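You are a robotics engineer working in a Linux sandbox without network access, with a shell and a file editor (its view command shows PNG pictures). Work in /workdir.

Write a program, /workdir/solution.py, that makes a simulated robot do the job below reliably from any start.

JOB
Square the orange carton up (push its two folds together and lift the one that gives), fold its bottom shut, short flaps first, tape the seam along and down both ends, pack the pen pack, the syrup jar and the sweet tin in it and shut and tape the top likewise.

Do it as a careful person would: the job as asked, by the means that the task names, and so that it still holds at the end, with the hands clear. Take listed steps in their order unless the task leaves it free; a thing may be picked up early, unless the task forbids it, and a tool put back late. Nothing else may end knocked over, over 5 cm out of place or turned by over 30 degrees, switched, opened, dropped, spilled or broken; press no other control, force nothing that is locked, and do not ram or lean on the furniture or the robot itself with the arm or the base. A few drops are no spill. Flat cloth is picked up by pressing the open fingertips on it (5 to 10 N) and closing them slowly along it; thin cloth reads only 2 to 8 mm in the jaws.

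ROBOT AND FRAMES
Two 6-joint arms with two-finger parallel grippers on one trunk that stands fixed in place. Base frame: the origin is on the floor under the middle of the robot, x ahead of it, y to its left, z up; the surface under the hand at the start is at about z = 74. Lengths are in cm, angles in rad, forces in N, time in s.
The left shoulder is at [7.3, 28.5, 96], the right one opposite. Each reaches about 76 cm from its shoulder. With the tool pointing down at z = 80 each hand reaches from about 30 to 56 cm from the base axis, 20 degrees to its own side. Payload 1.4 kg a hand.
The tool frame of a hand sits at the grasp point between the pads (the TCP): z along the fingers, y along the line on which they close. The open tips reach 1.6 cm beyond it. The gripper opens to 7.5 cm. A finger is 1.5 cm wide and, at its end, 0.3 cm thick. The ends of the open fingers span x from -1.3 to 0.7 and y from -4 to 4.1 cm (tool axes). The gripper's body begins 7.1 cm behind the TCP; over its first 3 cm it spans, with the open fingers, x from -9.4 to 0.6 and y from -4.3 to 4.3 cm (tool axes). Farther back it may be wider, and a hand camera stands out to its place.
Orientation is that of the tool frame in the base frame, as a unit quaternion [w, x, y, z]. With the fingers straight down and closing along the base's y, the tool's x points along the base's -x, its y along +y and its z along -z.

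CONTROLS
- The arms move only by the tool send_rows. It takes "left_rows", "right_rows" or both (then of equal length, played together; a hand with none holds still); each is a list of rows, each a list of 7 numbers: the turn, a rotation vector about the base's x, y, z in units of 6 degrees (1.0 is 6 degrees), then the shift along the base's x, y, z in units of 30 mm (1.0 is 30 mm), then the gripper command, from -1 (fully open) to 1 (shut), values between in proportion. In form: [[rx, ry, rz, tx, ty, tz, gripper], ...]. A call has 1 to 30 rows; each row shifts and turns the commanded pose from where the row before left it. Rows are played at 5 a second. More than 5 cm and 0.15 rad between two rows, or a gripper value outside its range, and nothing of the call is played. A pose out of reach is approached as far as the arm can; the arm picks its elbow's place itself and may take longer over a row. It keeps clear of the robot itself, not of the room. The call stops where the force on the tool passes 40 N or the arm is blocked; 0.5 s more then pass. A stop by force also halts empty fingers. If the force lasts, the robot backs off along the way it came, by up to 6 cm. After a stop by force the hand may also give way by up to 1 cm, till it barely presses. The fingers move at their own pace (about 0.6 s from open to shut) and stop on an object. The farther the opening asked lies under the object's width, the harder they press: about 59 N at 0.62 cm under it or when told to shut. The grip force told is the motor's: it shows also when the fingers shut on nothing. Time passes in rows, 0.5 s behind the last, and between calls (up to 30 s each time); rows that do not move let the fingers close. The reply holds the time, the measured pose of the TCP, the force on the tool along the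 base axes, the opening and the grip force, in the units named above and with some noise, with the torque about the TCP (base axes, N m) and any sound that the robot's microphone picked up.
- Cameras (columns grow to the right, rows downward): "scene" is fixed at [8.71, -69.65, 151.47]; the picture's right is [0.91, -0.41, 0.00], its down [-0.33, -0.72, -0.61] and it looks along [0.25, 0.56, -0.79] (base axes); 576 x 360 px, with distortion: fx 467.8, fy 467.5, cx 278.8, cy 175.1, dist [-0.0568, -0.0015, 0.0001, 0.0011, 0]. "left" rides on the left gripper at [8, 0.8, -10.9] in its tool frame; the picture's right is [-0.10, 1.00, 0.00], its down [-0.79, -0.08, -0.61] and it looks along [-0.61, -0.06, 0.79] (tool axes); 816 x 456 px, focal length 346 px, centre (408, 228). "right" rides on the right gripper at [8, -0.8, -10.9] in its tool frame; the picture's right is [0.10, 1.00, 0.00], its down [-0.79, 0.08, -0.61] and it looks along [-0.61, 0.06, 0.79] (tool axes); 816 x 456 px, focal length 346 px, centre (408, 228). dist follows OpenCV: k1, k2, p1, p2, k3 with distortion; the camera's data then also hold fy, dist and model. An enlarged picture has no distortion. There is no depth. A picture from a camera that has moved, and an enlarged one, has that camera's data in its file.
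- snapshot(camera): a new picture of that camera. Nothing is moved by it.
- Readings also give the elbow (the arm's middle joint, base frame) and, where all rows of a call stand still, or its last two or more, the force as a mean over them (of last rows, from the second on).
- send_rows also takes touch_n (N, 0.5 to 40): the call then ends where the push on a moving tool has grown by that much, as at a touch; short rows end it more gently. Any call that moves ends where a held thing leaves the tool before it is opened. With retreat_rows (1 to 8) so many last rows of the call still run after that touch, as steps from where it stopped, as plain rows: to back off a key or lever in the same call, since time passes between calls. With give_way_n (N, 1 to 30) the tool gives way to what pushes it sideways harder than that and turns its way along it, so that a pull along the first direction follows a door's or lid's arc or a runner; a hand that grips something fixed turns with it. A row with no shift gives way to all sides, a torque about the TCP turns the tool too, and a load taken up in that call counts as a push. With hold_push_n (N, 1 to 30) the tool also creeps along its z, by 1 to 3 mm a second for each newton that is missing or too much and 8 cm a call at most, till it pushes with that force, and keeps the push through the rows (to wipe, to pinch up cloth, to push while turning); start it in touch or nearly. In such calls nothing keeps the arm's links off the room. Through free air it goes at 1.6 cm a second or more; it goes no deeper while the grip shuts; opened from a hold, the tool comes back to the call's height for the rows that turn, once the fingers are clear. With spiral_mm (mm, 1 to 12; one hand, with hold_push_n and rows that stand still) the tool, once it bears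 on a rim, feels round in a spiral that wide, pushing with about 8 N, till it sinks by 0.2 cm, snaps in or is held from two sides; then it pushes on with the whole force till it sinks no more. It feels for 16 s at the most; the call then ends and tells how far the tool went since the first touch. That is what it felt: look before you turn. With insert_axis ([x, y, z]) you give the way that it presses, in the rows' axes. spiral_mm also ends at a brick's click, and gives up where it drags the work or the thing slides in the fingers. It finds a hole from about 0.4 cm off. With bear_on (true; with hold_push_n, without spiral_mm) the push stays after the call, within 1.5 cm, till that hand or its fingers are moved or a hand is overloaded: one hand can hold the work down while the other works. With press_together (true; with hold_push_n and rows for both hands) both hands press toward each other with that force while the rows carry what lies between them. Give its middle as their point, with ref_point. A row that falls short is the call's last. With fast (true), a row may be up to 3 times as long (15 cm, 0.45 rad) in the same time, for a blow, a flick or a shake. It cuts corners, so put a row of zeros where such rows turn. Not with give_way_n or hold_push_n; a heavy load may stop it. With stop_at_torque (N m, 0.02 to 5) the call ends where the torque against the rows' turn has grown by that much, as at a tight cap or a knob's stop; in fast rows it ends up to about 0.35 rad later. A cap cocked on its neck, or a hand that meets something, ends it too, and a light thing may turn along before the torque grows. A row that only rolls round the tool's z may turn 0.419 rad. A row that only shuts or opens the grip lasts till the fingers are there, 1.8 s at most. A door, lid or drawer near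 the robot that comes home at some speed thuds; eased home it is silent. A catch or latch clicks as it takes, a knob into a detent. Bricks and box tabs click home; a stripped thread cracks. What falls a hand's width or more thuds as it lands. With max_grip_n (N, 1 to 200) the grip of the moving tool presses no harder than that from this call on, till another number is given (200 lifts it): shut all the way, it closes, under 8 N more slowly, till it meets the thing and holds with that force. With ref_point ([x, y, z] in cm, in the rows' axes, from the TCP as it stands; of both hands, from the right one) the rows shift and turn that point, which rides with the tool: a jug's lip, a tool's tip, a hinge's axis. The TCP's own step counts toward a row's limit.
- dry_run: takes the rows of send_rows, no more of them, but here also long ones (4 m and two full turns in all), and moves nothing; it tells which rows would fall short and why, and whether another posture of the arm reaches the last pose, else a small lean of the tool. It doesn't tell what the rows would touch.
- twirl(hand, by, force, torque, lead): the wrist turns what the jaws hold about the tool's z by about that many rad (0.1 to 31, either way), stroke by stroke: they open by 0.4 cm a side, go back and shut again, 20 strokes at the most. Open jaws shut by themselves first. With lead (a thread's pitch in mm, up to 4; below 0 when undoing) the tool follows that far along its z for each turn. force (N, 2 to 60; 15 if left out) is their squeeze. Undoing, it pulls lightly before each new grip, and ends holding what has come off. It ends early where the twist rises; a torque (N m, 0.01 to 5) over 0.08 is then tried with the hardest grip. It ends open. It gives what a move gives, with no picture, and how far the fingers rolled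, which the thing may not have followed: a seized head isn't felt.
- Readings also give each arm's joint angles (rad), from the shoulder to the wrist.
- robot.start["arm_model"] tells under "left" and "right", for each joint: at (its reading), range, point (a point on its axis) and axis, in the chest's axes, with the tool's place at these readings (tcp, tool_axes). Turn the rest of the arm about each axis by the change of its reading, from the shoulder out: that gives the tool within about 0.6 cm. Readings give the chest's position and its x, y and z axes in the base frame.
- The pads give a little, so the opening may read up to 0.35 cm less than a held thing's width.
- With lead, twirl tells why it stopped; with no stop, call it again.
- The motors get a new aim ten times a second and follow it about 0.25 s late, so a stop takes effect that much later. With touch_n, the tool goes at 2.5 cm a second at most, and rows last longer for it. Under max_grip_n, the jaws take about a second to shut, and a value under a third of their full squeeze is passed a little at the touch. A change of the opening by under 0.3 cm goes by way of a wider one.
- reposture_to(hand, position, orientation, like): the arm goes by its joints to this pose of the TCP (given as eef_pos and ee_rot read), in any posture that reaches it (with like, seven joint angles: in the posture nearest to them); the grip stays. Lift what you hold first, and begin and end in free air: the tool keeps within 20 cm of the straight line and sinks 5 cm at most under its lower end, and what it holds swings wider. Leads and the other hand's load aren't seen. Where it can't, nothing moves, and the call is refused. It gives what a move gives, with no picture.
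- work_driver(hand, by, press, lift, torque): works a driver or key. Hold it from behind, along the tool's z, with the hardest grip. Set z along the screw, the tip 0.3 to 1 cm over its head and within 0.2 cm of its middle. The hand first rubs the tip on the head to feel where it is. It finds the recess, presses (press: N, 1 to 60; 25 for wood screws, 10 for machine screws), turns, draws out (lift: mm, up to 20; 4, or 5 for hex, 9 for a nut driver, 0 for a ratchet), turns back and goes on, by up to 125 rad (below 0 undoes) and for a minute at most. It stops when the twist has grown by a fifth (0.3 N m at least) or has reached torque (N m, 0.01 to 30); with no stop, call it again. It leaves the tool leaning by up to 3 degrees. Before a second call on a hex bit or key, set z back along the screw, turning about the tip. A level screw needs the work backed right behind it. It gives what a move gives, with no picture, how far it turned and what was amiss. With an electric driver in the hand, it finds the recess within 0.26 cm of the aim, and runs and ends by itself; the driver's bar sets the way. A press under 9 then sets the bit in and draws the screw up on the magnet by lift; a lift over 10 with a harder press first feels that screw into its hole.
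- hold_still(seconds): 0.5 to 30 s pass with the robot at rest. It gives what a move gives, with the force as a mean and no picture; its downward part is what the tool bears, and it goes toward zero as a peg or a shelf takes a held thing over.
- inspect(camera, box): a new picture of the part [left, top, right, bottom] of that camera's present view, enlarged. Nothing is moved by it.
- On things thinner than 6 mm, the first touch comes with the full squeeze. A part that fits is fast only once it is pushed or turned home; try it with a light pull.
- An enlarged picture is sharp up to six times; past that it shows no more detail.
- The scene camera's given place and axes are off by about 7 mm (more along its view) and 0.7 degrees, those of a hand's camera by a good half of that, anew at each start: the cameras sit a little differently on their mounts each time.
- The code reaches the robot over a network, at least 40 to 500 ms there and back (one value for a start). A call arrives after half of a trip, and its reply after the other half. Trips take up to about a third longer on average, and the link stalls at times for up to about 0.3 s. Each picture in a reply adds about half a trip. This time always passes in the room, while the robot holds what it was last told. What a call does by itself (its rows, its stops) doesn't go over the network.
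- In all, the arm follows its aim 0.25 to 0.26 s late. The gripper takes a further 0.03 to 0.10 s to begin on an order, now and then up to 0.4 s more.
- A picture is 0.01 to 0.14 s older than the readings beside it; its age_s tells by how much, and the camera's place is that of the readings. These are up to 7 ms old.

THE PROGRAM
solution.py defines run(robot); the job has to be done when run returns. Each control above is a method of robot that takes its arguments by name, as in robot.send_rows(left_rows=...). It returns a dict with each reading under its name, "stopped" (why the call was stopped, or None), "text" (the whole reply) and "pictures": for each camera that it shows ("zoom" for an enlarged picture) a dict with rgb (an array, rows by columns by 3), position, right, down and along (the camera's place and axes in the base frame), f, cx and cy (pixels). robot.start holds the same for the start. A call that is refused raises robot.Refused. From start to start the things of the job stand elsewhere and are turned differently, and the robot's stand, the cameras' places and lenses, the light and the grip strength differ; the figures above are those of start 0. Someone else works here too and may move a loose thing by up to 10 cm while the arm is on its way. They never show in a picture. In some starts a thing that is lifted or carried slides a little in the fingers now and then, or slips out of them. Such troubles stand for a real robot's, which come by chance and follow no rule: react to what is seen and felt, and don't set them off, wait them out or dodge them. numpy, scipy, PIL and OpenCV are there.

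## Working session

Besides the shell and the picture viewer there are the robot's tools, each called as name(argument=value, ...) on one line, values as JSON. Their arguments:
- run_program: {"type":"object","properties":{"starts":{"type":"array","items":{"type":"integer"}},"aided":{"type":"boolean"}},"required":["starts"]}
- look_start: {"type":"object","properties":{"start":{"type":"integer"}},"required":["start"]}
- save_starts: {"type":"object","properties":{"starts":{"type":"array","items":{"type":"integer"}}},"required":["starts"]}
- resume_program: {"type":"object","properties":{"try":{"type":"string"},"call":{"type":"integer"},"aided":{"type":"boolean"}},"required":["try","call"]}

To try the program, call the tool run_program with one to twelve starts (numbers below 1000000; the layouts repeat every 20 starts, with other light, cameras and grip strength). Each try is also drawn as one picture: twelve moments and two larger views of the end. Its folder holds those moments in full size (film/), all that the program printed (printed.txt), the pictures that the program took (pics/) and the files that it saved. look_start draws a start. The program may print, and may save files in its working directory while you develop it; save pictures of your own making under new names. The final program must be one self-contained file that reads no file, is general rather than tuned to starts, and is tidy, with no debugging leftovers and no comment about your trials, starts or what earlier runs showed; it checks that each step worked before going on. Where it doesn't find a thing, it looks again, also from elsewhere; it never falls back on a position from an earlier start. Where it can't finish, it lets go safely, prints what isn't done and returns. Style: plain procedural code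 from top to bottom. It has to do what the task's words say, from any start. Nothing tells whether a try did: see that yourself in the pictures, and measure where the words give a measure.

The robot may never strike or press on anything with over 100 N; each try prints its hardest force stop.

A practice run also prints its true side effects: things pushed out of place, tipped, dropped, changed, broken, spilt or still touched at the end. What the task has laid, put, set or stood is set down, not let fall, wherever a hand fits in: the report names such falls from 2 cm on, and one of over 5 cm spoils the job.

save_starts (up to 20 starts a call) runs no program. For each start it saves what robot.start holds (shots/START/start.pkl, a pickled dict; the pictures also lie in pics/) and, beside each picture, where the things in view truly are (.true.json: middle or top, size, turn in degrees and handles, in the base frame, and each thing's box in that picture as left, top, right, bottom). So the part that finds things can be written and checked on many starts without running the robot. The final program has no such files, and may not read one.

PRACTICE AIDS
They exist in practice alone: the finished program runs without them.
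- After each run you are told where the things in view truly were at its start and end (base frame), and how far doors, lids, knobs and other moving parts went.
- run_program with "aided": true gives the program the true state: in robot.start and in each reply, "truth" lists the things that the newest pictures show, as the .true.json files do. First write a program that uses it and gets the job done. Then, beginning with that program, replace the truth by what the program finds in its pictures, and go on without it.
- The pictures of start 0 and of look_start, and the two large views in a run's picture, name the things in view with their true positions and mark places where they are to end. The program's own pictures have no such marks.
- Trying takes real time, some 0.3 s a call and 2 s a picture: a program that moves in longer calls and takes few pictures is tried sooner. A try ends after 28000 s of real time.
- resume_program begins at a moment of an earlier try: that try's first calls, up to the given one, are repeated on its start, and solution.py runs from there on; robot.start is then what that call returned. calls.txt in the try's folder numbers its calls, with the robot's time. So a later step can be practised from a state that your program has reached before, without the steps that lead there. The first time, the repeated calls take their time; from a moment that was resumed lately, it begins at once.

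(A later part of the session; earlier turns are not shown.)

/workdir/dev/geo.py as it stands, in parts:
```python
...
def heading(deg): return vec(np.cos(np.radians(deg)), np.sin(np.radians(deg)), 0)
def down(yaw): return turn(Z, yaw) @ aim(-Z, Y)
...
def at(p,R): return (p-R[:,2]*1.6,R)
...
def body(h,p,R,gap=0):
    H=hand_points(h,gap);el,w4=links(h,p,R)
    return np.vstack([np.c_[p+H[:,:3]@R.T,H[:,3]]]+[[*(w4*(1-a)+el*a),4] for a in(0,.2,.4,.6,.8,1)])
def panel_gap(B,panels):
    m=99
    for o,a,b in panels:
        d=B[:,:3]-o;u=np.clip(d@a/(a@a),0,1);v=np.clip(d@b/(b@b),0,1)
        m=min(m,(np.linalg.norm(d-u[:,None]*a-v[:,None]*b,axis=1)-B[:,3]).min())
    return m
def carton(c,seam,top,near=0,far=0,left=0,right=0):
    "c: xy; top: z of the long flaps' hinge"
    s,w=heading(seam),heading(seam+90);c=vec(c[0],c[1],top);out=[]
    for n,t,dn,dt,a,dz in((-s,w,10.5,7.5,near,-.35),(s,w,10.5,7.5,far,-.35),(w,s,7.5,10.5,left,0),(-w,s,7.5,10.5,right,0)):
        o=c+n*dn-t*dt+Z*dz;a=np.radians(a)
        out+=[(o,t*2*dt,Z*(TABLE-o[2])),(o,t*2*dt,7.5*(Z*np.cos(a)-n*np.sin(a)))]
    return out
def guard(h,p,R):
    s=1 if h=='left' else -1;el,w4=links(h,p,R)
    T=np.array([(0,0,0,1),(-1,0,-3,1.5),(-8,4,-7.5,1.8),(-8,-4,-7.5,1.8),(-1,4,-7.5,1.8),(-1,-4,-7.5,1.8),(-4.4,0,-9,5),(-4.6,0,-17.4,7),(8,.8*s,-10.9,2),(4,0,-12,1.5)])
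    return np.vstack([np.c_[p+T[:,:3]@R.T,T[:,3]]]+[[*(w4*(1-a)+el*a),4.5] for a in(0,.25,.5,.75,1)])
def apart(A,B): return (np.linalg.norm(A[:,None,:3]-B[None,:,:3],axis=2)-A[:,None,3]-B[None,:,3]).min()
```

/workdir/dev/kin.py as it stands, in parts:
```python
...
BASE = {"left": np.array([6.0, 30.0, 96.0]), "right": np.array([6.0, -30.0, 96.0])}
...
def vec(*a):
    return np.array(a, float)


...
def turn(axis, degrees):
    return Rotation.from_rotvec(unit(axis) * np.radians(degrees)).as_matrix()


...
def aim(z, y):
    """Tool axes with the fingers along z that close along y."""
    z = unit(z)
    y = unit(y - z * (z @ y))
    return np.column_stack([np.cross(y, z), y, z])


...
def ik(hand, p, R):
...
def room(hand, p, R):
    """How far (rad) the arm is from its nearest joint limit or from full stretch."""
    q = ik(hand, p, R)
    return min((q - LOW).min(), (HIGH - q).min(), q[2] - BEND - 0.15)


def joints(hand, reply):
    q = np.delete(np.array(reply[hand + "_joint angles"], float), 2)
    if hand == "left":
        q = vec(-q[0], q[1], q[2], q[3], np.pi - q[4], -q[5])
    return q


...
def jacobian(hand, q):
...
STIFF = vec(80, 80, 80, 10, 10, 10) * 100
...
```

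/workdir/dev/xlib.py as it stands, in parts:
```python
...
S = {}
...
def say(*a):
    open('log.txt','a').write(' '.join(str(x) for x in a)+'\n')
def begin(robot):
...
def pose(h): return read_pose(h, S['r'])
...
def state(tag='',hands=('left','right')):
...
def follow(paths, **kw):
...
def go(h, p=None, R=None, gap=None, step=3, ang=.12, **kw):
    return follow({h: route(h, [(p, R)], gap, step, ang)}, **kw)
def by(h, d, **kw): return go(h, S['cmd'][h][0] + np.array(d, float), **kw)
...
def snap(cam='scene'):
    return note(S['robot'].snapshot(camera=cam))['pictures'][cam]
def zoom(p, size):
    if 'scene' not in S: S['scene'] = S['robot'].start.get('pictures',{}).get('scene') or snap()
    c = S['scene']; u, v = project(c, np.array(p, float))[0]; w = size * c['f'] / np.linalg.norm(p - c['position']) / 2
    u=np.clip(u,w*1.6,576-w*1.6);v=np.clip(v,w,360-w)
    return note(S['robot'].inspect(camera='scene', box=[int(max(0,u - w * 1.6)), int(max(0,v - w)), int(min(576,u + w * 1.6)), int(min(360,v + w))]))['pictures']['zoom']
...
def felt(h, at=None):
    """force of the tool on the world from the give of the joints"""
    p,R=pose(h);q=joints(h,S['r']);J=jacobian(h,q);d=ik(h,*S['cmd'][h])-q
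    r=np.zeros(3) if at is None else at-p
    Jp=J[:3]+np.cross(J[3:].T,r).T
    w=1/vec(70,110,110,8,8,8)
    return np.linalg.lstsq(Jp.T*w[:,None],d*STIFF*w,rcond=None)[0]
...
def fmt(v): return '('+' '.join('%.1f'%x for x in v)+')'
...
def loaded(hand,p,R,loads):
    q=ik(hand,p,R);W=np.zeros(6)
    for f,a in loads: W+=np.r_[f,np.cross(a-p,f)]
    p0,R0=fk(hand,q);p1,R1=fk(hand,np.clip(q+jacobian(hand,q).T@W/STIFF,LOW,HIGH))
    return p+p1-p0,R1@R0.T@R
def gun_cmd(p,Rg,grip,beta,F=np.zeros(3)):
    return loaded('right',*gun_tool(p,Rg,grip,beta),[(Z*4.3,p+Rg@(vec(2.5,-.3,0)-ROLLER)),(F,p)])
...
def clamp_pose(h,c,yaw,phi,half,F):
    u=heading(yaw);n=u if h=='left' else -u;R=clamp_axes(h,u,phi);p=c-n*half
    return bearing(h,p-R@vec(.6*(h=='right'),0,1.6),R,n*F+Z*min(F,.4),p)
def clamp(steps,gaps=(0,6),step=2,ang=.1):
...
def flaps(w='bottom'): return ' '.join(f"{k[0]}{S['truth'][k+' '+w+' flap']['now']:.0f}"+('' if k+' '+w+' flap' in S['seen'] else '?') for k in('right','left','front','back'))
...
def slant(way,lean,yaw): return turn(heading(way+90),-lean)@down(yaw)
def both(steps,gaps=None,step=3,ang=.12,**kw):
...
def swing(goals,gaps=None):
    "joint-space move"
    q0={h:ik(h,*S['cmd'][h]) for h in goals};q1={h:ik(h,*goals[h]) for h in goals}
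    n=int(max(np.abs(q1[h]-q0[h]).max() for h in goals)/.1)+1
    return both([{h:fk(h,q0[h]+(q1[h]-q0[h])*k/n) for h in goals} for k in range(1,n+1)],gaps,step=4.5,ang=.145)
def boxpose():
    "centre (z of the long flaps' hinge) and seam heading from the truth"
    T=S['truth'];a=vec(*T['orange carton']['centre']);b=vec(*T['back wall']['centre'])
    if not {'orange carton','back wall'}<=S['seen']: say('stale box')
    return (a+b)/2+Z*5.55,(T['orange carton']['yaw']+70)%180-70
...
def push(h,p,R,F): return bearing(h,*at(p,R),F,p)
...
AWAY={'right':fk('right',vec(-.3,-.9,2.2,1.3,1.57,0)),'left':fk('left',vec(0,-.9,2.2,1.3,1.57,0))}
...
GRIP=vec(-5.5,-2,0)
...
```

View /workdir/v/a.png

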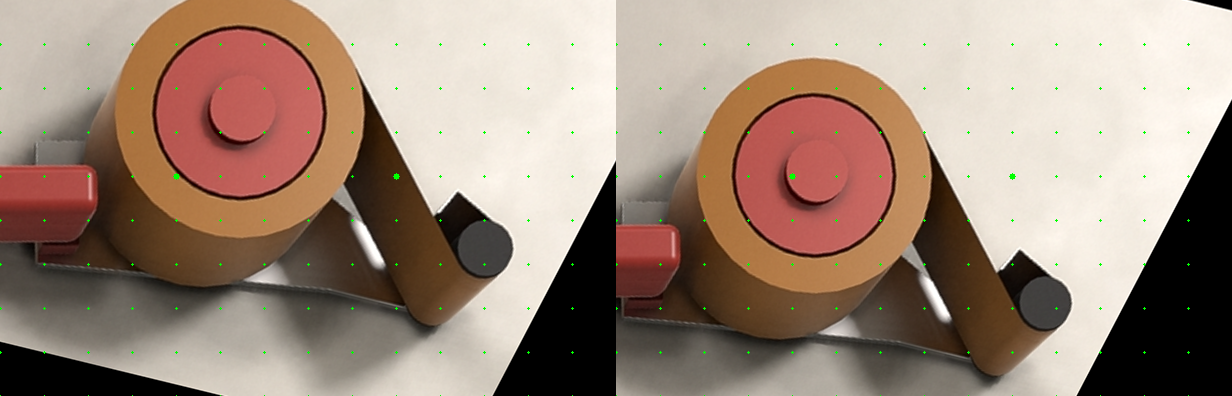

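```bash
cd /workdir/dev && cat >> geo.py <<'E'
ROLLER=vec(14.15,-5,0)
def gun_axes(fwd,theta):
    f=heading(fwd);t=np.radians(theta)
    gx=-Z*np.cos(t)+f*np.sin(t);gy=-Z*np.sin(t)-f*np.cos(t)
    return np.column_stack([gx,gy,np.cross(gx,gy)])
def gun_tool(p,Rg,grip,beta): return p+Rg@(grip-ROLLER),Rg@turn(Y,-beta)@aim(-Z,Y)
def gun_body(p,Rg):
    T=np.array([(x,-2,0,1.9) for x in np.arange(-14,-2,2)]+[(3.6+3.5*np.cos(a),.85+3.5*np.sin(a),z,2.1) for a in np.arange(0,6.2,.7) for z in(-1,1)]+[(x,-3.5,-1.5,1.5) for x in(-3,0,9,12)]+[(14,-5,z,1.3) for z in(-1.6,0,1.6)])
    return np.c_[p+(T[:,:3]-ROLLER)@Rg.T,T[:,3]]
E
cat > s3.py <<'E'
from geo import *
import itertools
out=[]
for cx,cy,seam,beta in itertools.product((37,39,41),range(-16,9,4),range(0,61,10),range(0,66,8)):
    m=[];s=heading(seam)
    for top in(92.9,85.6):
        for a,z,th in((13,-5,-10),(12,1,-25),(0,1.2,-45),(-12,1,-55),(-12,-5,-55),(-13,-5,-25)):
            m.append(room('right',*gun_tool(vec(cx,cy,top+z)+s*a,gun_axes(180+seam,th),vec(-5.5,-2,0),beta)))
    out.append((min(m),cx,cy,seam,beta,*m))
for o in sorted(out)[::-1][:14]: print(np.array(o))
print()
for o in [o for o in sorted(out)[::-1] if o[3]<=20 and o[2]>=-4][:6]: print(np.array(o))
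E
python3 s3.py
```

```text
[ 0.03 39.   -8.   10.    8.    0.1   0.1   0.08  0.05  0.05  0.09  0.1   0.1   0.08  0.05  0.03  0.09]
[ -0.06  41.   -16.     0.    40.    -0.01   0.37   0.59  -0.06   0.09   0.37   0.35   0.55   0.51   0.12   0.05   0.45]
[-0.08 37.   -8.   10.    8.    0.1   0.1   0.08  0.05  0.05  0.09  0.1   0.1   0.08  0.05 -0.08  0.09]
[-0.09 39.   -8.   10.   32.    0.04  0.46  0.51  0.31  0.17  0.51  0.4   0.51  0.51  0.14 -0.09  0.41]
[-0.09 37.    0.   20.    8.    0.04  0.11  0.12  0.13  0.06  0.12  0.11  0.11  0.12  0.02 -0.09  0.12]
[-0.09 39.   -8.   10.   16.    0.14  0.23  0.21  0.15  0.15  0.22  0.24  0.23  0.21  0.12 -0.09  0.22]
[ -0.11  41.   -16.     0.    32.     0.03   0.38   0.44  -0.11   0.1    0.35   0.36   0.5    0.44   0.15   0.03   0.43]
[-0.11 41.   -8.    0.   40.    0.27  0.27  0.2  -0.08 -0.08 -0.01  0.28  0.27  0.2  -0.08 -0.11 -0.01]
[-0.12 39.   -8.   10.   24.    0.11  0.37  0.35  0.28  0.17  0.36  0.38  0.37  0.35  0.12 -0.12  0.36]
[-0.12 37.   -8.   10.   24.    0.24  0.38  0.36  0.29  0.17  0.37  0.38  0.38  0.36  0.11 -0.12  0.33]
[-0.13 37.    0.   10.   40.    0.22  0.22  0.14 -0.09 -0.09 -0.09  0.22  0.22  0.14 -0.09 -0.13 -0.09]
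[-0.13 41.    0.   10.   16.    0.11  0.13  0.13  0.09  0.03 -0.11  0.11  0.13  0.13 -0.01 -0.13 -0.11]
[-0.15 37.   -8.   10.   16.    0.24  0.24  0.22  0.16  0.14  0.22  0.24  0.24  0.22  0.09 -0.15  0.22]
[-0.16 39.    4.   10.   32.    0.02  0.12  0.09 -0.01 -0.01 -0.16  0.11  0.12  0.09 -0.01 -0.1  -0.16]

[-0.09 37.    0.   20.    8.    0.04  0.11  0.12  0.13  0.06  0.12  0.11  0.11  0.12  0.02 -0.09  0.12]
[-0.13 37.    0.   10.   40.    0.22  0.22  0.14 -0.09 -0.09 -0.09  0.22  0.22  0.14 -0.09 -0.13 -0.09]
[-0.13 41.    0.   10.   16.    0.11  0.13  0.13  0.09  0.03 -0.11  0.11  0.13  0.13 -0.01 -0.13 -0.11]
[-0.16 39.    4.   10.   32.    0.02  0.12  0.09 -0.01 -0.01 -0.16  0.11  0.12  0.09 -0.01 -0.1  -0.16]
[-0.17 39.   -4.   10.   40.   -0.05  0.35  0.29  0.08  0.08  0.15  0.35  0.35  0.29  0.07 -0.17  0.15]
[-0.17 41.    0.   10.   24.   -0.12  0.21  0.19  0.11  0.06 -0.02  0.21  0.21  0.19  0.02 -0.17 -0.02]
```

```bash
cd /workdir/dev && cat > s3.py <<'E'
from geo import *
import itertools
out=[]
for cx,cy,seam,beta in itertools.product((39,42),range(-16,13,4),range(-100,21,10),(-30,-15,0,12,25)):
    m=[];s=heading(seam)
    for top in(92.9,85.6):
        for a,z,th in((13,-5,-8),(12,1,-15),(0,1.2,-35),(-12,1,-55),(-12,-5,-55),(-13,-5,-25)):
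            p,R=gun_tool(vec(cx,cy,top+z)+s*a,gun_axes(180+seam,th),vec(-5.5,-2,0),beta)
            m.append(room('right',p,R@turn(Z,180)))
    out.append((min(m),cx,cy,seam,beta,*m))
for cx in(39,42):
  for seam in range(-100,21,10):
    for o in [o for o in sorted(out)[::-1] if o[3]==seam and o[1]==cx][:2 if cx==39 else 1]: print(np.array(o))
E
python3 s3.py
```

```text
[   0.12   39.    -12.   -100.      0.      0.37    0.64    0.32    0.2     0.2     0.25    0.12    0.37    0.32    0.2     0.2     0.25]
[   0.1    39.     -8.   -100.      0.      0.42    0.54    0.27    0.1     0.17    0.21    0.18    0.44    0.27    0.17    0.17    0.21]
[  0.19  39.   -16.   -90.    12.     0.58   0.84   0.45   0.19   0.19   0.38   0.31   0.54   0.45   0.19   0.19   0.38]
[  0.18  39.    -4.   -90.     0.     0.46   0.72   0.38   0.18   0.25   0.3    0.25   0.49   0.38   0.25   0.25   0.3 ]
[  0.29  39.     0.   -80.     0.     0.54   0.79   0.51   0.29   0.34   0.41   0.34   0.55   0.51   0.34   0.34   0.41]
[  0.26  39.   -16.   -80.    12.     0.62   0.84   0.61   0.26   0.26   0.49   0.36   0.55   0.61   0.26   0.26   0.49]
[  0.41  39.     4.   -70.     0.     0.64   0.87   0.65   0.41   0.44   0.53   0.46   0.65   0.65   0.44   0.44   0.53]
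[  0.38  39.     0.   -70.     0.     0.57   0.79   0.68   0.45   0.45   0.55   0.38   0.56   0.68   0.45   0.45   0.55]
[  0.54  39.     8.   -60.     0.     0.78   0.98   0.81   0.55   0.55   0.66   0.54   0.76   0.79   0.55   0.55   0.66]
[  0.53  39.     4.   -60.     0.     0.7    0.89   0.84   0.56   0.56   0.68   0.53   0.67   0.74   0.56   0.56   0.68]
[  0.58  39.    12.   -50.     0.     0.88   1.12   0.98   0.68   0.68   0.81   0.58   0.82   0.8    0.68   0.68   0.76]
[  0.56  39.     8.   -50.     0.     0.86   1.02   1.01   0.68   0.68   0.83   0.56   0.81   0.75   0.68   0.64   0.67]
[  0.64  39.    12.   -40.    12.     1.26   1.24   1.05   0.64   0.64   0.9    1.04   1.17   1.05   0.64   0.64   0.9 ]
[  0.63  39.     8.   -40.    12.     1.17   1.31   1.08   0.63   0.63   0.92   0.97   1.06   1.02   0.63   0.63   0.92]
[  0.75  39.    12.   -30.    12.     1.09   1.15   1.27   0.78   0.78   1.09   1.09   1.21   1.06   0.78   0.75   0.99]
[  0.66  39.     8.   -30.    12.     1.01   1.13   1.13   0.77   0.77   1.07   1.01   1.13   0.9    0.77   0.66   0.89]
[  0.73  39.     8.   -20.    25.     0.86   0.79   1.28   0.73   0.73   1.16   0.95   1.07   1.02   0.73   0.73   0.93]
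[  0.71  39.     4.   -20.    25.     0.88   0.9    1.15   0.71   0.71   1.02   0.88   0.99   0.88   0.71   0.71   0.78]
[  0.58  39.     8.   -10.    25.     0.59   0.58   1.2    0.88   0.75   1.     0.8    0.9    0.94   0.72   0.61   0.77]
[  0.45  39.     4.   -10.    25.     0.7    0.7    1.1    0.79   0.61   0.89   0.74   0.83   0.82   0.57   0.45   0.64]
[ 0.34 39.   12.    0.   12.    0.51  0.56  1.03  0.65  0.49  0.8   0.56  0.63  0.86  0.46  0.34  0.6 ]
[ 0.21 39.    8.    0.   12.    0.5   0.56  0.95  0.53  0.35  0.69  0.5   0.56  0.75  0.32  0.21  0.47]
[ 0.02 39.    8.   10.   12.    0.1   0.33  0.67  0.42  0.21  0.67  0.36  0.4   0.67  0.17  0.02  0.43]
[-0.07 39.   12.   10.    0.    0.31  0.34  0.55  0.41  0.24  0.6   0.31  0.34  0.55  0.21 -0.07  0.44]
[-0.19 39.    8.   20.    0.    0.1   0.11  0.2   0.29  0.08  0.28  0.1   0.11  0.2   0.04 -0.19  0.28]
[-0.28 39.    4.   20.    0.    0.04  0.04  0.09  0.25  0.02  0.14  0.04  0.04  0.09 -0.02 -0.28  0.14]
[   0.19   42.    -12.   -100.      0.      0.42    0.69    0.38    0.25    0.25    0.31    0.19    0.43    0.38    0.25    0.25    0.31]
[  0.26  42.    -8.   -90.     0.     0.47   0.73   0.49   0.32   0.32   0.39   0.26   0.48   0.49   0.32   0.32   0.39]
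[  0.35  42.    -4.   -80.     0.     0.55   0.79   0.62   0.41   0.41   0.5    0.35   0.55   0.62   0.41   0.41   0.5 ]
[  0.48  42.     0.   -70.     0.     0.65   0.86   0.76   0.5    0.5    0.61   0.48   0.64   0.75   0.5    0.5    0.61]
[  0.54  42.     4.   -60.     0.     0.79   0.97   0.91   0.62   0.62   0.75   0.54   0.76   0.76   0.62   0.62   0.69]
[  0.61  42.    12.   -50.     0.     0.9    1.13   1.04   0.68   0.74   0.88   0.61   0.84   0.82   0.74   0.74   0.77]
[  0.7   42.     4.   -40.    12.     1.09   1.22   1.14   0.7    0.7    1.01   1.02   1.08   0.92   0.7    0.7    0.95]
[  0.74  42.    12.   -30.    12.     1.06   1.02   1.33   0.85   0.85   1.16   1.06   1.17   1.09   0.85   0.74   0.99]
[  0.72  42.     4.   -20.    25.     0.77   0.73   1.2    0.8    0.8    1.04   0.86   0.96   0.94   0.8    0.72   0.81]
[  0.44  42.    12.   -10.    12.     0.62   0.63   1.18   0.86   0.71   0.94   0.69   0.77   0.95   0.69   0.44   0.75]
[ 0.22 42.    8.    0.   12.    0.37  0.47  0.88  0.54  0.36  0.74  0.47  0.53  0.83  0.33  0.22  0.52]
[-0.05 42.   12.   10.    0.   -0.05  0.31  0.5   0.44  0.28  0.66  0.29  0.31  0.5   0.25 -0.04  0.47]
[-0.2  42.    4.   20.    0.    0.02  0.02  0.05  0.16  0.07  0.08  0.02  0.02  0.05  0.03 -0.2   0.08]
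```

```bash
cd /workdir/dev
cat > s4.py <<'E'
from geo import *
import itertools
c=vec(39,5,0);seam=-15;s=heading(seam);w=heading(seam+90);GRIP=vec(-5.5,-2,0)
def right(top,a,z,th):
    p0=c+Z*(top+z)+s*a;Rg=gun_axes(180+seam,th);p,R=gun_tool(p0,Rg,GRIP,25);R=R@turn(Z,180)
    return guard('right',p,R),gun_body(p0,Rg)
def search(name,spots,Rs,phases,gap):
    out=[];RR={top:[right(top,*ph) for ph in phases] for top in(92.9,85.6)}
    for (a,b),(key,R) in itertools.product(spots,Rs):
        m=9;d=g=k=99
        for top in RR:
            P=at(c+s*a+w*b+Z*top,R);m=min(m,room('left',*P),room('left',P[0]+Z*7,R))
            if m<.15:break
            B=body('left',*P,gap);G=guard('left',*P);k=min(k,panel_gap(B,carton(c,seam,top,90,90,90,90)),panel_gap(B,[(vec(-10,-45,92),X*25,Y*90),(vec(-10,-45,88),X*25,Y*90)]))
            for gr,gb in RR[top]: d=min(d,apart(G,gr));g=min(g,apart(B,gb))
        else: out.append((min(m*8,d,g,k+1),m,d,g,k,a,b,*key))
    print(name)
    for o in sorted(out)[::-1][:5]: print('  ',np.array(o))
across=[((la,lw,y),turn(w,-la)@turn(s,lw)@down(seam+y)) for la in range(-30,61,10) for lw in(0,) for y in(0,180,30,-30,150,-150)]
search('A both flaps near end',[(a,0) for a in(-8,-6,-4,-2,0)],across,[(13,-5,-8),(12,1,-8),(8,1.2,-8)],5)
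along=[((la,lw,y),turn(s,lw)@down(seam+y)) for la in(0,) for lw in range(-70,1,10) for y in(90,-90)]
search('B left flap',[(a,b) for a in(-4,0,4) for b in(5.5,)],along,[(8,1.2,-8),(4,1.2,-15),(0,1.2,-25),(-4,1.2,-35),(-8,1.2,-45),(-12,1,-55),(-12,-5,-55),(-13,-5,-25)],7.5)
search('C far end',[(a,0) for a in(2,4,6)],along+across,[(-8,1.2,-45),(-12,1,-55),(-12,-5,-55),(-13,-5,-25)],7.5)
for yaw in(40,50,60,70):
  for g in((33,-53),(36,-50),(33,-46),(34,-58)):
    R=turn(Z,yaw)@turn(Y,-25)@aim(-Z,Y);print(yaw,g,np.array([room('right',vec(*g,z),R@turn(Z,f)) for f in(0,180) for z in(77,86)]))
E
python3 s4.py
```

```text
A both flaps near end
   [ 4.25  0.59  6.99  6.99  3.25 -4.    0.   30.    0.    0.  ]
   [ 4.25  0.59  5.35  5.22  3.25 -2.    0.   30.    0.    0.  ]
   [ 4.25  0.58  8.69  8.84  3.25 -6.    0.   30.    0.    0.  ]
   [  3.85   0.57  10.42  10.06   2.85  -8.     0.    30.     0.   -30.  ]
   [ 3.76  0.83  6.82  5.17  2.76  0.    0.   40.    0.    0.  ]
B left flap
   [  1.51   0.19   6.29   2.61   2.98  -4.     5.5    0.   -40.    90.  ]
   [  1.45   0.18   8.69   5.15   2.84  -4.     5.5    0.   -50.    90.  ]
   [  0.03   0.17   4.32   0.03   3.19  -4.     5.5    0.   -30.    90.  ]
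C far end
   [  2.03   0.25  11.01   3.73   1.53   2.     0.     0.   -60.   -90.  ]
   [  1.89   0.24  11.52   4.75   1.53   2.     0.     0.   -40.    90.  ]
   [  1.84   0.25  11.71   4.74   0.84   2.     0.     0.   -70.   -90.  ]
   [  1.72   0.29  12.17   4.87   0.72   2.     0.     0.   -50.    90.  ]
   [  1.72   0.24  11.85   6.83   0.72   4.     0.     0.   -50.    90.  ]
40 (33, -53) [0.58 0.58 0.65 0.65]
40 (36, -50) [0.71 0.71 0.52 0.52]
40 (33, -46) [0.76 0.76 0.51 0.51]
40 (34, -58) [0.5  0.5  0.7  0.55]
50 (33, -53) [0.39 0.39 0.83 0.55]
50 (36, -50) [0.52 0.52 0.7  0.62]
50 (33, -46) [0.56 0.56 0.7  0.7 ]
50 (34, -58) [0.31 0.31 0.67 0.42]
60 (33, -53) [0.2  0.2  0.71 0.44]
60 (36, -50) [0.33 0.33 0.78 0.51]
60 (33, -46) [0.37 0.37 0.87 0.61]
60 (34, -58) [0.12 0.12 0.54 0.29]
70 (33, -53) [0.02 0.02 0.59 0.33]
70 (36, -50) [0.14 0.14 0.66 0.39]
70 (33, -46) [0.18 0.18 0.8  0.51]
70 (34, -58) [-0.06 -0.06  0.41  0.16]
```

```bash
cd /workdir && cat >> dev/xlib.py <<'E'
FLIP=turn(Y,-25)@aim(-Z,Y)@turn(Z,180)
def fgun(p,Rg,F=np.zeros(3),wt=4.3):
    return loaded('right',p+Rg@(GRIP-ROLLER),Rg@FLIP,[(Z*wt,p+Rg@(vec(2.5,-.3,0)-ROLLER)),(F,p)])
def fgun_now():
    h='right';p,R=pose(h);Rg=R@FLIP.T;a=p-Rg@(GRIP-ROLLER)
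    q=joints(h,S['r']);J=jacobian(h,q);d=(ik(h,*S['cmd'][h])-q)*STIFF
    d-=J.T@np.r_[Z*4.3,np.cross(a+Rg@(vec(2.5,-.3,0)-ROLLER)-p,Z*4.3)]
    Jp=J[:3]+np.cross(J[3:].T,a-p).T;w=1/vec(70,110,110,8,8,8)
    return a,Rg,np.linalg.lstsq(Jp.T*w[:,None],d*w,rcond=None)[0]
E
./mk 37 108 <<'E'
def run(robot):
    begin(robot);snap();c,yaw=boxpose();c=c-Z*5;u=yaw-90
    swing({h:clamp_pose(h,c+Z*12,u,90,12,0) for h in BASE},{'left':0,'right':6})
    c1=vec(37,5,c[2])
    clamp([(c,u,90,11,0),(c,u,90,7.9,3),(c+Z,u,90,7.9,4),((c+c1)/2+Z,-90,90,7.9,4),(c1+Z,-105,90,7.9,4),(c1,-105,90,7.9,3),(c1,-105,90,11,0),(c1+Z*10,-105,90,12,0)])
    swing({'right':AWAY['right']},{'right':7.5});snap();state(flaps());say(boxpose())
    h='right';Rg=turn(Z,9);r0=vec(40.1,-46.3,76.9)+Rg@ROLLER
    p,R=gun_tool(r0,Rg,GRIP,25)
    swing({h:(p+Z*8,R)});go(h,p,R,step=1.5);go(h,gap=0);go(h)
    R1=turn(Z,42);r1=vec(35,-50,76.9)+R1@(ROLLER-GRIP)
    both([{h:gun_cmd(r+Z*z,R,GRIP,25)} for r,z,R in((r0,0,Rg),(r0,3,Rg),(r1,3,R1),(r1,0,R1))]+[{h:gun_tool(r1,R1,GRIP,25)}],step=1.5)
    go(h,gap=7.5);by(h,Z*9);p,R=fgun(r1,R1,wt=0)
    swing({h:(p+Z*9,R)});snap('right');say(S['truth']['red tape gun']);go(h,p,R,step=1.5);go(h,gap=0);go(h)
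    both([{h:fgun(r1+Z*z,R1)} for z in(0,3,12)],step=2)
    snap();c,yaw=boxpose();s=heading(yaw)
    swing({h:fgun(c+s*15+Z*6,gun_axes(yaw+180,-8))});snap();state();say(S['truth']['red tape gun']);a,Rg,F=fgun_now();say(a,a-Rg@ROLLER,F)
    h='left';R=slant(yaw,30,yaw)
    swing({h:at(c-s*5+Z*9,R)},{h:7.5});snap('left')
    follow({h:[(*push(h,c-s*5+Z*z,R,-Z*F),1-g/3.75) for z,F,g in((7,0,7.5),(5,0,7.5),(4,2,7.5),(3.5,5,6.8),(3,8,6.2),(2,10,5.5),(1,12,5),(.3,14,5),(.3,18,5),(.3,18,5))]});snap('left');zoom(c,40);state(flaps())
E
```

```text
(no output)
```

resume_program(try="037_start18", call=108, aided=true)

```text
start 18: the program ran to its end; ended at 231 s after 27 calls; force stops 0; side effects: kit carton back bottom is still touched; kit carton front bottom is still touched; kit gun is still touched; picture: runs/038_start18/film.png
truly, at the start (base frame, cm): orange carton middle [33.8, -3.1, 74.2], turned -76.0 degrees; pen pack middle [52.5, 2.1, 75.1], turned -57.0 degrees; orange carton inside top [29.0, -4.3, 81.8], turned -76.0 degrees; syrup jar middle [55.7, 31.8, 75.9], turned -92.0 degrees; sweet tin middle [44.6, 18.7, 75.4], turned 117.0 degrees; orange carton back wall middle [37.5, -17.7, 75.1], turned to 178.0 degrees (shut 90.0, open 0.0); orange carton back bottom flap middle [28.4, -20.0, 75.1], turned to 0.0 degrees (shut 90.0, open 0.0); orange carton front bottom flap middle [24.7, -5.4, 74.2], turned to 0.0 degrees (shut 90.0, open 0.0); orange carton left wall middle [33.1, -0.2, 74.8], turned to 2.0 degrees (shut 90.0, open 0.0); orange carton left bottom flap middle [24.3, -2.4, 74.8], turned to 0.0 degrees (shut 90.0, open 0.0); orange carton right wall middle [38.2, -20.6, 74.4], turned to 2.0 degrees (shut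 90.0, open 0.0); orange carton right bottom flap middle [29.5, -22.8, 74.4], turned to -0.0 degrees (shut 90.0, open 0.0); orange carton back top flap middle [46.6, -15.4, 75.1], turned to 0.0 degrees (shut 90.0, open 0.0); orange carton front top flap middle [42.9, -0.8, 74.2], turned to 0.0 degrees (shut 90.0, open 0.0); orange carton left top flap middle [41.8, 2.0, 74.8], turned to 0.0 degrees (shut 90.0, open 0.0); orange carton right top flap middle [46.9, -18.4, 74.4], turned to -0.0 degrees (shut 90.0, open 0.0)
truly, at the end (base frame, cm): orange carton middle [39.0, 12.6, 87.1], turned 162.0 degrees; pen pack middle [53.8, 2.5, 75.1], turned -69.0 degrees; orange carton inside top [36.5, 5.4, 92.1], turned 162.0 degrees; syrup jar middle [55.7, 31.8, 75.9], turned -92.0 degrees; orange carton right bottom flap middle [29.7, 7.5, 92.3], turned to 90.5 degrees (shut 90.0, open 0.0); orange carton back bottom flap middle [34.7, 1.9, 92.7], turned to 90.3 degrees (shut 90.0, open 0.0); orange carton front bottom flap middle [37.8, 9.0, 92.8], turned to 89.1 degrees (shut 90.0, open 0.0); red tape gun middle [53.5, -0.4, 113.0], turned -2.0 degrees; orange carton right wall middle [26.1, 8.8, 87.1], turned to 87.4 degrees (shut 90.0, open 0.0); orange carton back wall middle [33.5, -1.7, 87.1], turned to 92.6 degrees (shut 90.0, open 0.0); orange carton left bottom flap middle [42.8, 3.4, 92.1], turned to 93.7 degrees (shut 90.0, open 0.0); orange carton left wall middle [46.4, 2.1, 87.1], turned to 87.4 degrees (shut 90.0, open 0.0); orange carton back top flap middle [33.5, -1.7, 77.8], turned to 0.4 degrees (shut 90.0, open 0.0); orange carton left top flap middle [46.4, 2.1, 78.2], turned to 0.2 degrees (shut 90.0, open 0.0)
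truly, parts that move: orange carton back wall turns from 90 (shut) to 0 (open) degrees: 178 at the start, 91.7 to 178 on the way, 92.6 at the end; orange carton back bottom flap turns from 90 (shut) to 0 (open) degrees: 0 at the start, 0 to 90.3 on the way, 90.3 at the end; orange carton front bottom flap turns from 90 (shut) to 0 (open) degrees: 0 at the start, 0 to 89.1 on the way, 89.1 at the end; orange carton left wall turns from 90 (shut) to 0 (open) degrees: 2 at the start, 2 to 87.6 on the way, 87.4 at the end; orange carton left bottom flap turns from 90 (shut) to 0 (open) degrees: 0 at the start, 0 to 93.8 on the way, 93.7 at the end; orange carton right wall turns from 90 (shut) to 0 (open) degrees: 2 at the start, 2 to 88.3 on the way, 87.4 at the end; orange carton right bottom flap turns from 90 (shut) to 0 (open) degrees: -0 at the start, -0 to 90.9 on the way, 90.5 at the end; orange carton back top flap turns from 90 (shut) to 0 (open) degrees: 0 at the start, -1.5 to 0.4 on the way, 0.4 at the end
```

```bash
cd /workdir && ./lg; ./sheet - 2 -4 99 1.2
```

```text
room [np.float64(0.68), np.float64(0.0)]
room [np.float64(-0.0), np.float64(-0.0)]
113 r90 l94 f49 b47 L(42.8 17.7 96.8) F(0.3 1.3 0.7)  R(17.4 -33.5 101.9) F(0.2 -0.2 -0.1)  bb=47 bt=-1 fb=49 ft=1 lb=94 rb=90 rw=87 C(39.0 12.5 87.1)162,90
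(array([36.4,  5.3, 92.6]), -18.0)
{'name': 'red tape gun', 'centre': [37.8, -44.7, 76.9], 'size': [30.7, 12.5, 5.8], 'yaw': 42.0, 'tilt': 0, 'foot_top_z': [74.0, 79.8], 'handles': [[32.0, -52.2, 76.9]]}
room [np.float64(0.04)]
130  L(42.8 17.7 96.9) F(0.2 1.0 0.5)  R(51.1 0.4 118.7) F(0.4 0.9 4.8) g2.17 bb=47 fb=49 ft=1 lb=94 rb=90 rw=87 C(39.0 12.5 87.1)162,90
{'name': 'red tape gun', 'centre': [53.6, -0.4, 112.5], 'size': [30.7, 12.5, 5.8], 'yaw': -5.0, 'tilt': 92, 'foot_top_z': [96.4, 128.6], 'handles': [[50.7, 0.2, 121.5]]}
[51.1  0.4 98.8] [ 53.7  -0.5 113.6] [ 0.1  0.8 -0.2]
room [np.float64(0.04)]
135 r90 l94 f89 b90 L(30.1 7.3 94.4) F(1.7 -0.5 -20.9) g4.94 R(50.9 0.4 119.1) F(0.8 1.5 4.7) g2.17 bb=90 fb=89 lb=94 rb=90 rw=87 C(39.0 12.6 87.1)162,90
135 230.9 s inspect
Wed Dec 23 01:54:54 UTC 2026
/workdir/runs/038_start18 4
```

View /workdir/v/a.png

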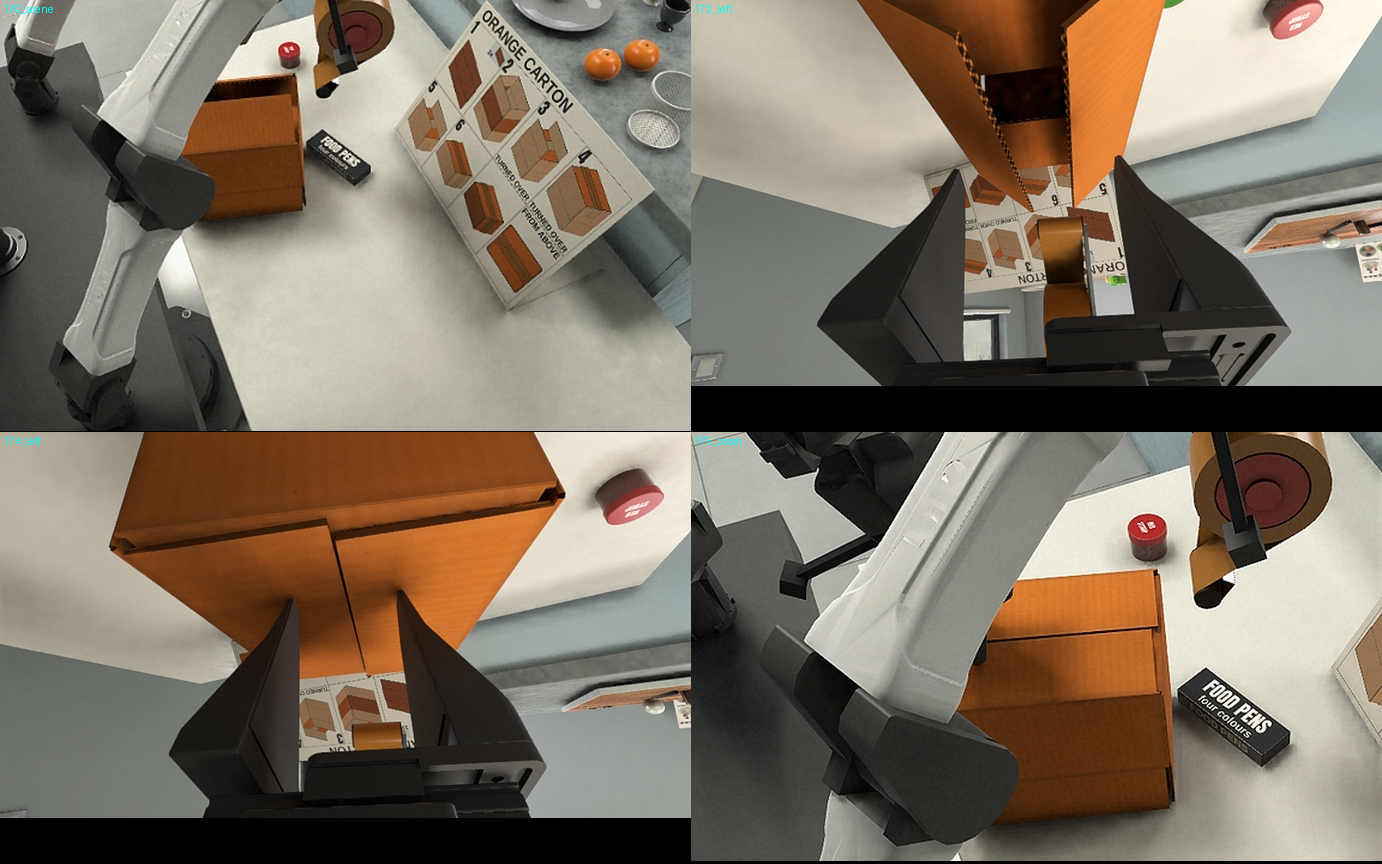

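```bash
cd /workdir; cat >> dev/xlib.py <<'E'
def gstate(tag,c,yaw):
    a,Rg,F=fgun_now();M=turn(Z,yaw);T=S['truth']
    say(S['n'],tag,'roller',fmt((a-c)@M),'th%.0f'%np.degrees(np.arctan2(-Rg[:,0]@M[:,0],-Rg[2,0])),'F',fmt(F@M),'LF',fmt(felt('left')@M),flaps(),'C',fmt(T['orange carton']['centre']),T['orange carton']['yaw'],T['orange carton']['tilt'],[n for n in T if 'tape' in n and 'gun' not in n],[(k,v) for k,v in S['r'].items() if not k.startswith(('left_','right_','time','chest','text','pictures','truth','stopped'))])
E
./mk 38 135 <<'E'
def run(robot):
    begin(robot);c,yaw=boxpose();c[2]=92.9;s=heading(yaw);h='right'
    def G(a,z,th,fs=0,fz=0): return {h:fgun(c+s*a+Z*z,gun_axes(yaw+180,th),s*fs+Z*fz)}
    def do(tag,*pts,step=1):
        both([G(*p) for p in pts],step=step);zoom(c+s*9,22);gstate(tag,c,yaw)
    do('down',(13.5,0,-8),(13.5,-5,-8))
    do('press',(12,-5,-8),(12,-5,-8,-7))
    do('up',(12,-2,-8,-7,1),step=.5)
    do('edge',(12,0,-8,-7,1),(11.7,.85,-8,-5,-4),step=.5)
    do('top',(10.8,1.2,-8,-2,-7),(8,1.2,-8,-2,-7),step=.5)
    do('top',(3,1.2,-8,-2,-7),step=.7)
E
```

```text
(no output)
```

resume_program(try="038_start18", call=135, aided=true)

```text
start 18: the program ran to its end; ended at 248 s after 12 calls; force stops 0; side effects: kit carton back bottom is still touched; kit carton front bottom is still touched; kit gun is still touched; picture: runs/039_start18/film.png
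truly, at the start (base frame, cm): orange carton middle [33.8, -3.1, 74.2], turned -76.0 degrees; pen pack middle [52.5, 2.1, 75.1], turned -57.0 degrees; orange carton inside top [29.0, -4.3, 81.8], turned -76.0 degrees; syrup jar middle [55.7, 31.8, 75.9], turned -92.0 degrees; sweet tin middle [44.6, 18.7, 75.4], turned 117.0 degrees; orange carton back wall middle [37.5, -17.7, 75.1], turned to 178.0 degrees (shut 90.0, open 0.0); orange carton back bottom flap middle [28.4, -20.0, 75.1], turned to 0.0 degrees (shut 90.0, open 0.0); orange carton front bottom flap middle [24.7, -5.4, 74.2], turned to 0.0 degrees (shut 90.0, open 0.0); orange carton left wall middle [33.1, -0.2, 74.8], turned to 2.0 degrees (shut 90.0, open 0.0); orange carton left bottom flap middle [24.3, -2.4, 74.8], turned to 0.0 degrees (shut 90.0, open 0.0); orange carton right wall middle [38.2, -20.6, 74.4], turned to 2.0 degrees (shut 90.0, open 0.0); orange carton right bottom flap middle [29.5, -22.8, 74.4], turned to -0.0 degrees (shut 90.0, open 0.0); orange carton back top flap middle [46.6, -15.4, 75.1], turned to 0.0 degrees (shut 90.0, open 0.0); orange carton front top flap middle [42.9, -0.8, 74.2], turned to 0.0 degrees (shut 90.0, open 0.0); orange carton left top flap middle [41.8, 2.0, 74.8], turned to 0.0 degrees (shut 90.0, open 0.0); orange carton right top flap middle [46.9, -18.4, 74.4], turned to -0.0 degrees (shut 90.0, open 0.0)
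truly, at the end (base frame, cm): orange carton middle [38.6, 12.6, 87.4], turned 161.0 degrees; pen pack middle [53.8, 2.5, 75.1], turned -69.0 degrees; orange carton inside top [36.0, 5.4, 92.3], turned 161.0 degrees; syrup jar middle [55.7, 31.8, 75.9], turned -92.0 degrees; sweet tin middle [44.6, 18.7, 75.4], turned 117.0 degrees; orange carton right bottom flap middle [29.2, 7.6, 92.4], turned to 90.5 degrees (shut 90.0, open 0.0); orange carton back bottom flap middle [34.1, 1.9, 92.9], turned to 90.3 degrees (shut 90.0, open 0.0); red tape gun middle [46.7, -0.6, 106.0], turned -43.0 degrees; orange carton front bottom flap middle [37.2, 9.0, 93.0], turned to 89.7 degrees (shut 90.0, open 0.0); orange carton right wall middle [25.7, 8.9, 87.1], turned to 87.4 degrees (shut 90.0, open 0.0); orange carton back wall middle [33.0, -1.7, 87.4], turned to 92.6 degrees (shut 90.0, open 0.0); orange carton left bottom flap middle [42.3, 3.4, 92.5], turned to 93.7 degrees (shut 90.0, open 0.0); orange carton right top flap middle [25.9, 8.8, 78.1], turned to 0.1 degrees (shut 90.0, open 0.0); orange carton left wall middle [45.9, 2.0, 87.6], turned to 87.4 degrees (shut 90.0, open 0.0); orange carton back top flap middle [33.3, -1.7, 78.0], turned to 1.1 degrees (shut 90.0, open 0.0); orange carton front top flap middle [38.8, 12.5, 78.0], turned to -0.3 degrees (shut 90.0, open 0.0)
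truly, parts that move: orange carton back wall turns from 90 (shut) to 0 (open) degrees: 178 at the start, 92.4 to 178 on the way, 92.6 at the end; orange carton back bottom flap turns from 90 (shut) to 0 (open) degrees: 0 at the start, 0 to 90.3 on the way, 90.3 at the end; orange carton front bottom flap turns from 90 (shut) to 0 (open) degrees: 0 at the start, 0 to 89.7 on the way, 89.7 at the end; orange carton left wall turns from 90 (shut) to 0 (open) degrees: 2 at the start, 2 to 87.4 on the way, 87.4 at the end; orange carton left bottom flap turns from 90 (shut) to 0 (open) degrees: 0 at the start, 0 to 93.8 on the way, 93.7 at the end; orange carton right wall turns from 90 (shut) to 0 (open) degrees: 2 at the start, 2 to 87.6 on the way, 87.4 at the end; orange carton right bottom flap turns from 90 (shut) to 0 (open) degrees: -0 at the start, -0 to 90.5 on the way, 90.5 at the end; orange carton back top flap turns from 90 (shut) to 0 (open) degrees: 0 at the start, -1.1 to 1.1 on the way, 1.1 at the end
```

```bash
cd /workdir && ./lg; ./sheet - 3 -6 99 0.9
```

```text
137 down roller (13.7 -0.1 -5.1) th-8 F (-0.1 0.3 0.7) LF (1.7 0.2 -20.6) r90 l94 f89 b90 C (39.0 12.6 87.1) 162.0 90 [] [("right joints allow a turn about the tool's z of", [2.618, -1.396]), ('stops so far', '2, the hardest at 40 N')]
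139 press roller (11.6 -0.1 -4.8) th-8 F (-6.6 0.5 -0.3) LF (1.7 0.2 -20.6) r90 l94 f89 b90 C (39.0 12.6 87.1) 162.0 90 [] [("right joints allow a turn about the tool's z of", [2.443, -1.745]), ('heard', 'rip'), ('stops so far', '2, the hardest at 40 N')]
141 up roller (11.6 -0.2 -1.7) th-8 F (-6.6 1.0 -0.1) LF (1.7 0.2 -20.6) r90 l94 f89 b90 C (38.9 12.6 87.1) 162.0 90 [] [("right joints allow a turn about the tool's z of", [2.443, -1.745]), ('heard', 'rip'), ('stops so far', '2, the hardest at 40 N')]
143 edge roller (11.3 -0.1 0.7) th-7 F (-4.9 0.0 -3.8) LF (1.7 0.3 -20.5) r90 l94 f89 b90 C (38.9 12.6 87.1) 162.0 90 [] [("right joints allow a turn about the tool's z of", [2.443, -1.571]), ('heard', 'rip'), ('stops so far', '2, the hardest at 40 N')]
145 top roller (11.5 -3.2 -2.5) th-10 F (-5.6 -0.3 0.3) LF (1.8 0.3 -20.5) r90 l94 f89 b90 C (38.9 12.6 87.1) 162.0 90 [] [("right joints allow a turn about the tool's z of", [2.443, -1.571]), ('heard', 'rip'), ('stops so far', '2, the hardest at 40 N')]
147 top roller (10.4 -3.4 -1.3) th-16 F (-8.6 -0.0 0.7) LF (2.5 0.5 -21.2) r90 l94 f90 b90 C (38.6 12.6 87.4) 161.0 90 [] [("right joints allow a turn about the tool's z of", [2.443, -1.047]), ('stops so far', '2, the hardest at 40 N')]
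147 247.6 s inspect
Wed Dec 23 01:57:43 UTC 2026
/workdir/runs/039_start18 6
```

View /workdir/v/a.png

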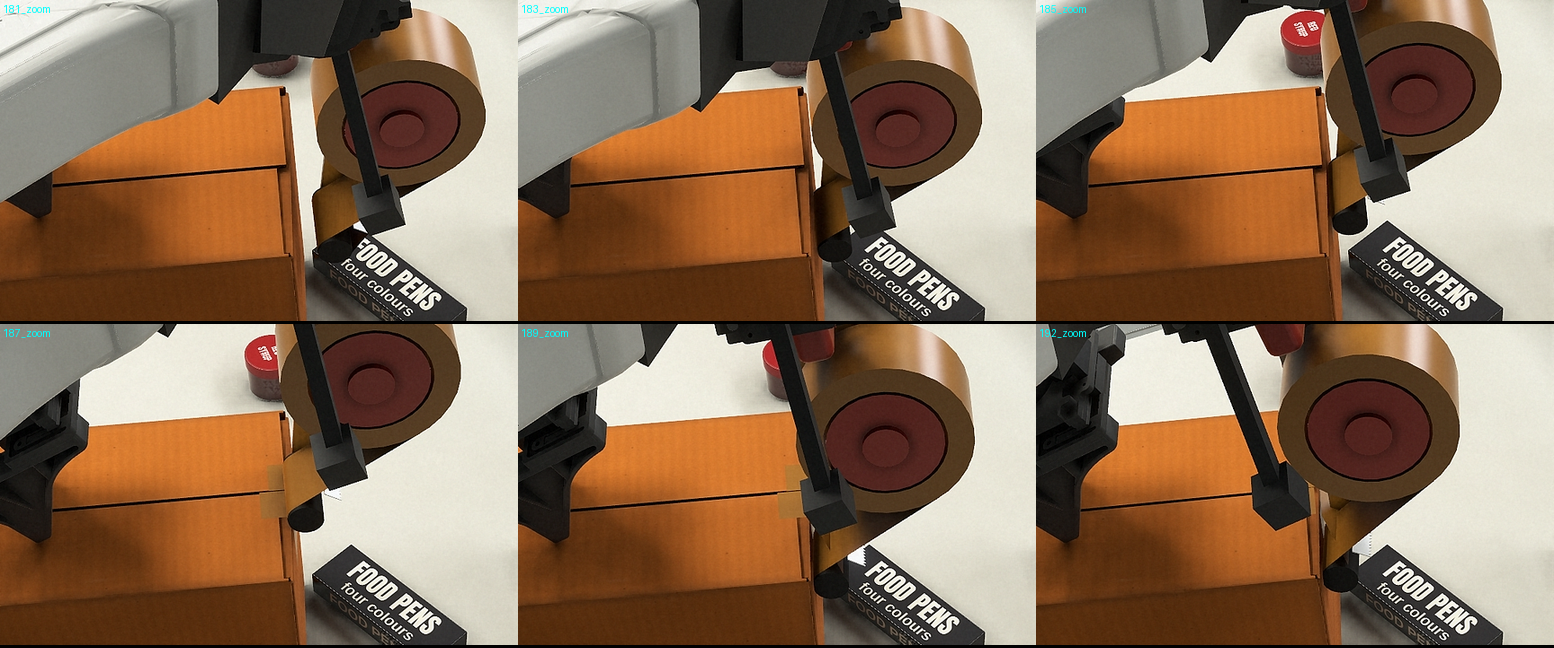

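```bash
cd /workdir && sed -i "s/,\[n for n in T if 'tape' in n and 'gun' not in n\],\[(k,v) for k,v in S\['r'\].items() if not k.startswith(('left_','right_','time','chest','text','pictures','truth','stopped'))\])/,[(k,v) for k,v in S['r'].items() if not k.startswith(('left','right','time','chest','text','pictures','truth','stop'))])/" dev/xlib.py
cd dev; python3 - <<'E'
from geo import *
c=vec(37,5,92.9);s=heading(-18);M=turn(Z,-18)
for a,z,th in((12,-2,-8),(10,1,-8),(0,1,-25),(-10,1,-50),(-12,-5,-55)):
    p0=c+s*a+Z*z;p,R=gun_tool(p0,gun_axes(162,th),vec(-5.5,-2,0),25);R=R@turn(Z,180);J=jacobian('right',ik('right',p,R));Jp=J[:3]+np.cross(J[3:].T,p0-p).T
    print((M.T@(Jp/STIFF)@Jp.T@M).ravel())
E
cd ..; ./mk 38 135 <<'E'
def run(robot):
    begin(robot);c,yaw=boxpose();c[2]=92.9;s=heading(yaw);w=heading(yaw+90);h='right'
    def G(a,z,th,fs=0,fz=0): return {h:fgun(c+s*a+Z*z,gun_axes(yaw+180,th),s*fs+Z*fz)}
    def do(tag,*pts,step=1):
        both([G(*p) for p in pts],step=step);zoom(c,30);gstate(tag,c,yaw)
    both([G(13.5,0,-8),G(13.5,-5,-8)])
    do('up',(11.7,-5,-8),(11.6,-5,-8,-6),(11.6,-.5,-8,-6),(11.6,-.5,-8,-1))
    do('round',(11.6,.6,-8),(10.8,1.5,-8),(9.5,1.4,-8))
    do('top3',(9.5,1.2,-8,0,-3),(6,1.2,-8,0,-3))
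    do('top7',(6,1.2,-8,0,-7),(3,1.2,-8,0,-7))
    L='left';R=slant(yaw,30,yaw);R2=turn(s,-45)@down(yaw+85)
    both([{L:at(c-s*5+Z*z,R)} for z in(0,3,6)]);zoom(c,30);gstate('left up',c,yaw)
    swing({L:at(c-s*4+w*9+Z*5,R2)},{L:7.5});both([{L:push(L,c-s*4+w*5.7+Z*z,R2,-Z*F)} for z,F in((3,0),(0,0),(0,15))],step=1)
    do('top',(-4,1.2,-35,0,-7),(-9.5,1.2,-52,0,-7))
    do('round',(-9.5,1.2,-52),(-11.2,1.3,-55),(-12.4,.3,-55),(-12.3,-1,-55))
    do('down',(-12,-1,-55,5),(-12,-5,-55,5))
    do('cut',(-12.3,-5,-35,5))
    do('cut',(-13,-5,-15,6))
    do('off',(-14,-5,-15),(-16,-5,-15),(-16,3,-15))
E
```

```text
[1.9  0.18 0.45 0.18 0.94 0.6  0.45 0.6  0.82]
[1.85 0.19 0.42 0.19 0.94 0.59 0.42 0.59 0.81]
[ 1.29 -0.12  0.45 -0.12  1.24  0.82  0.45  0.82  1.08]
[ 0.99 -0.66  0.27 -0.66  0.9   0.19  0.27  0.19  0.72]
[ 0.96 -0.68  0.28 -0.68  0.85  0.08  0.28  0.08  0.66]
```

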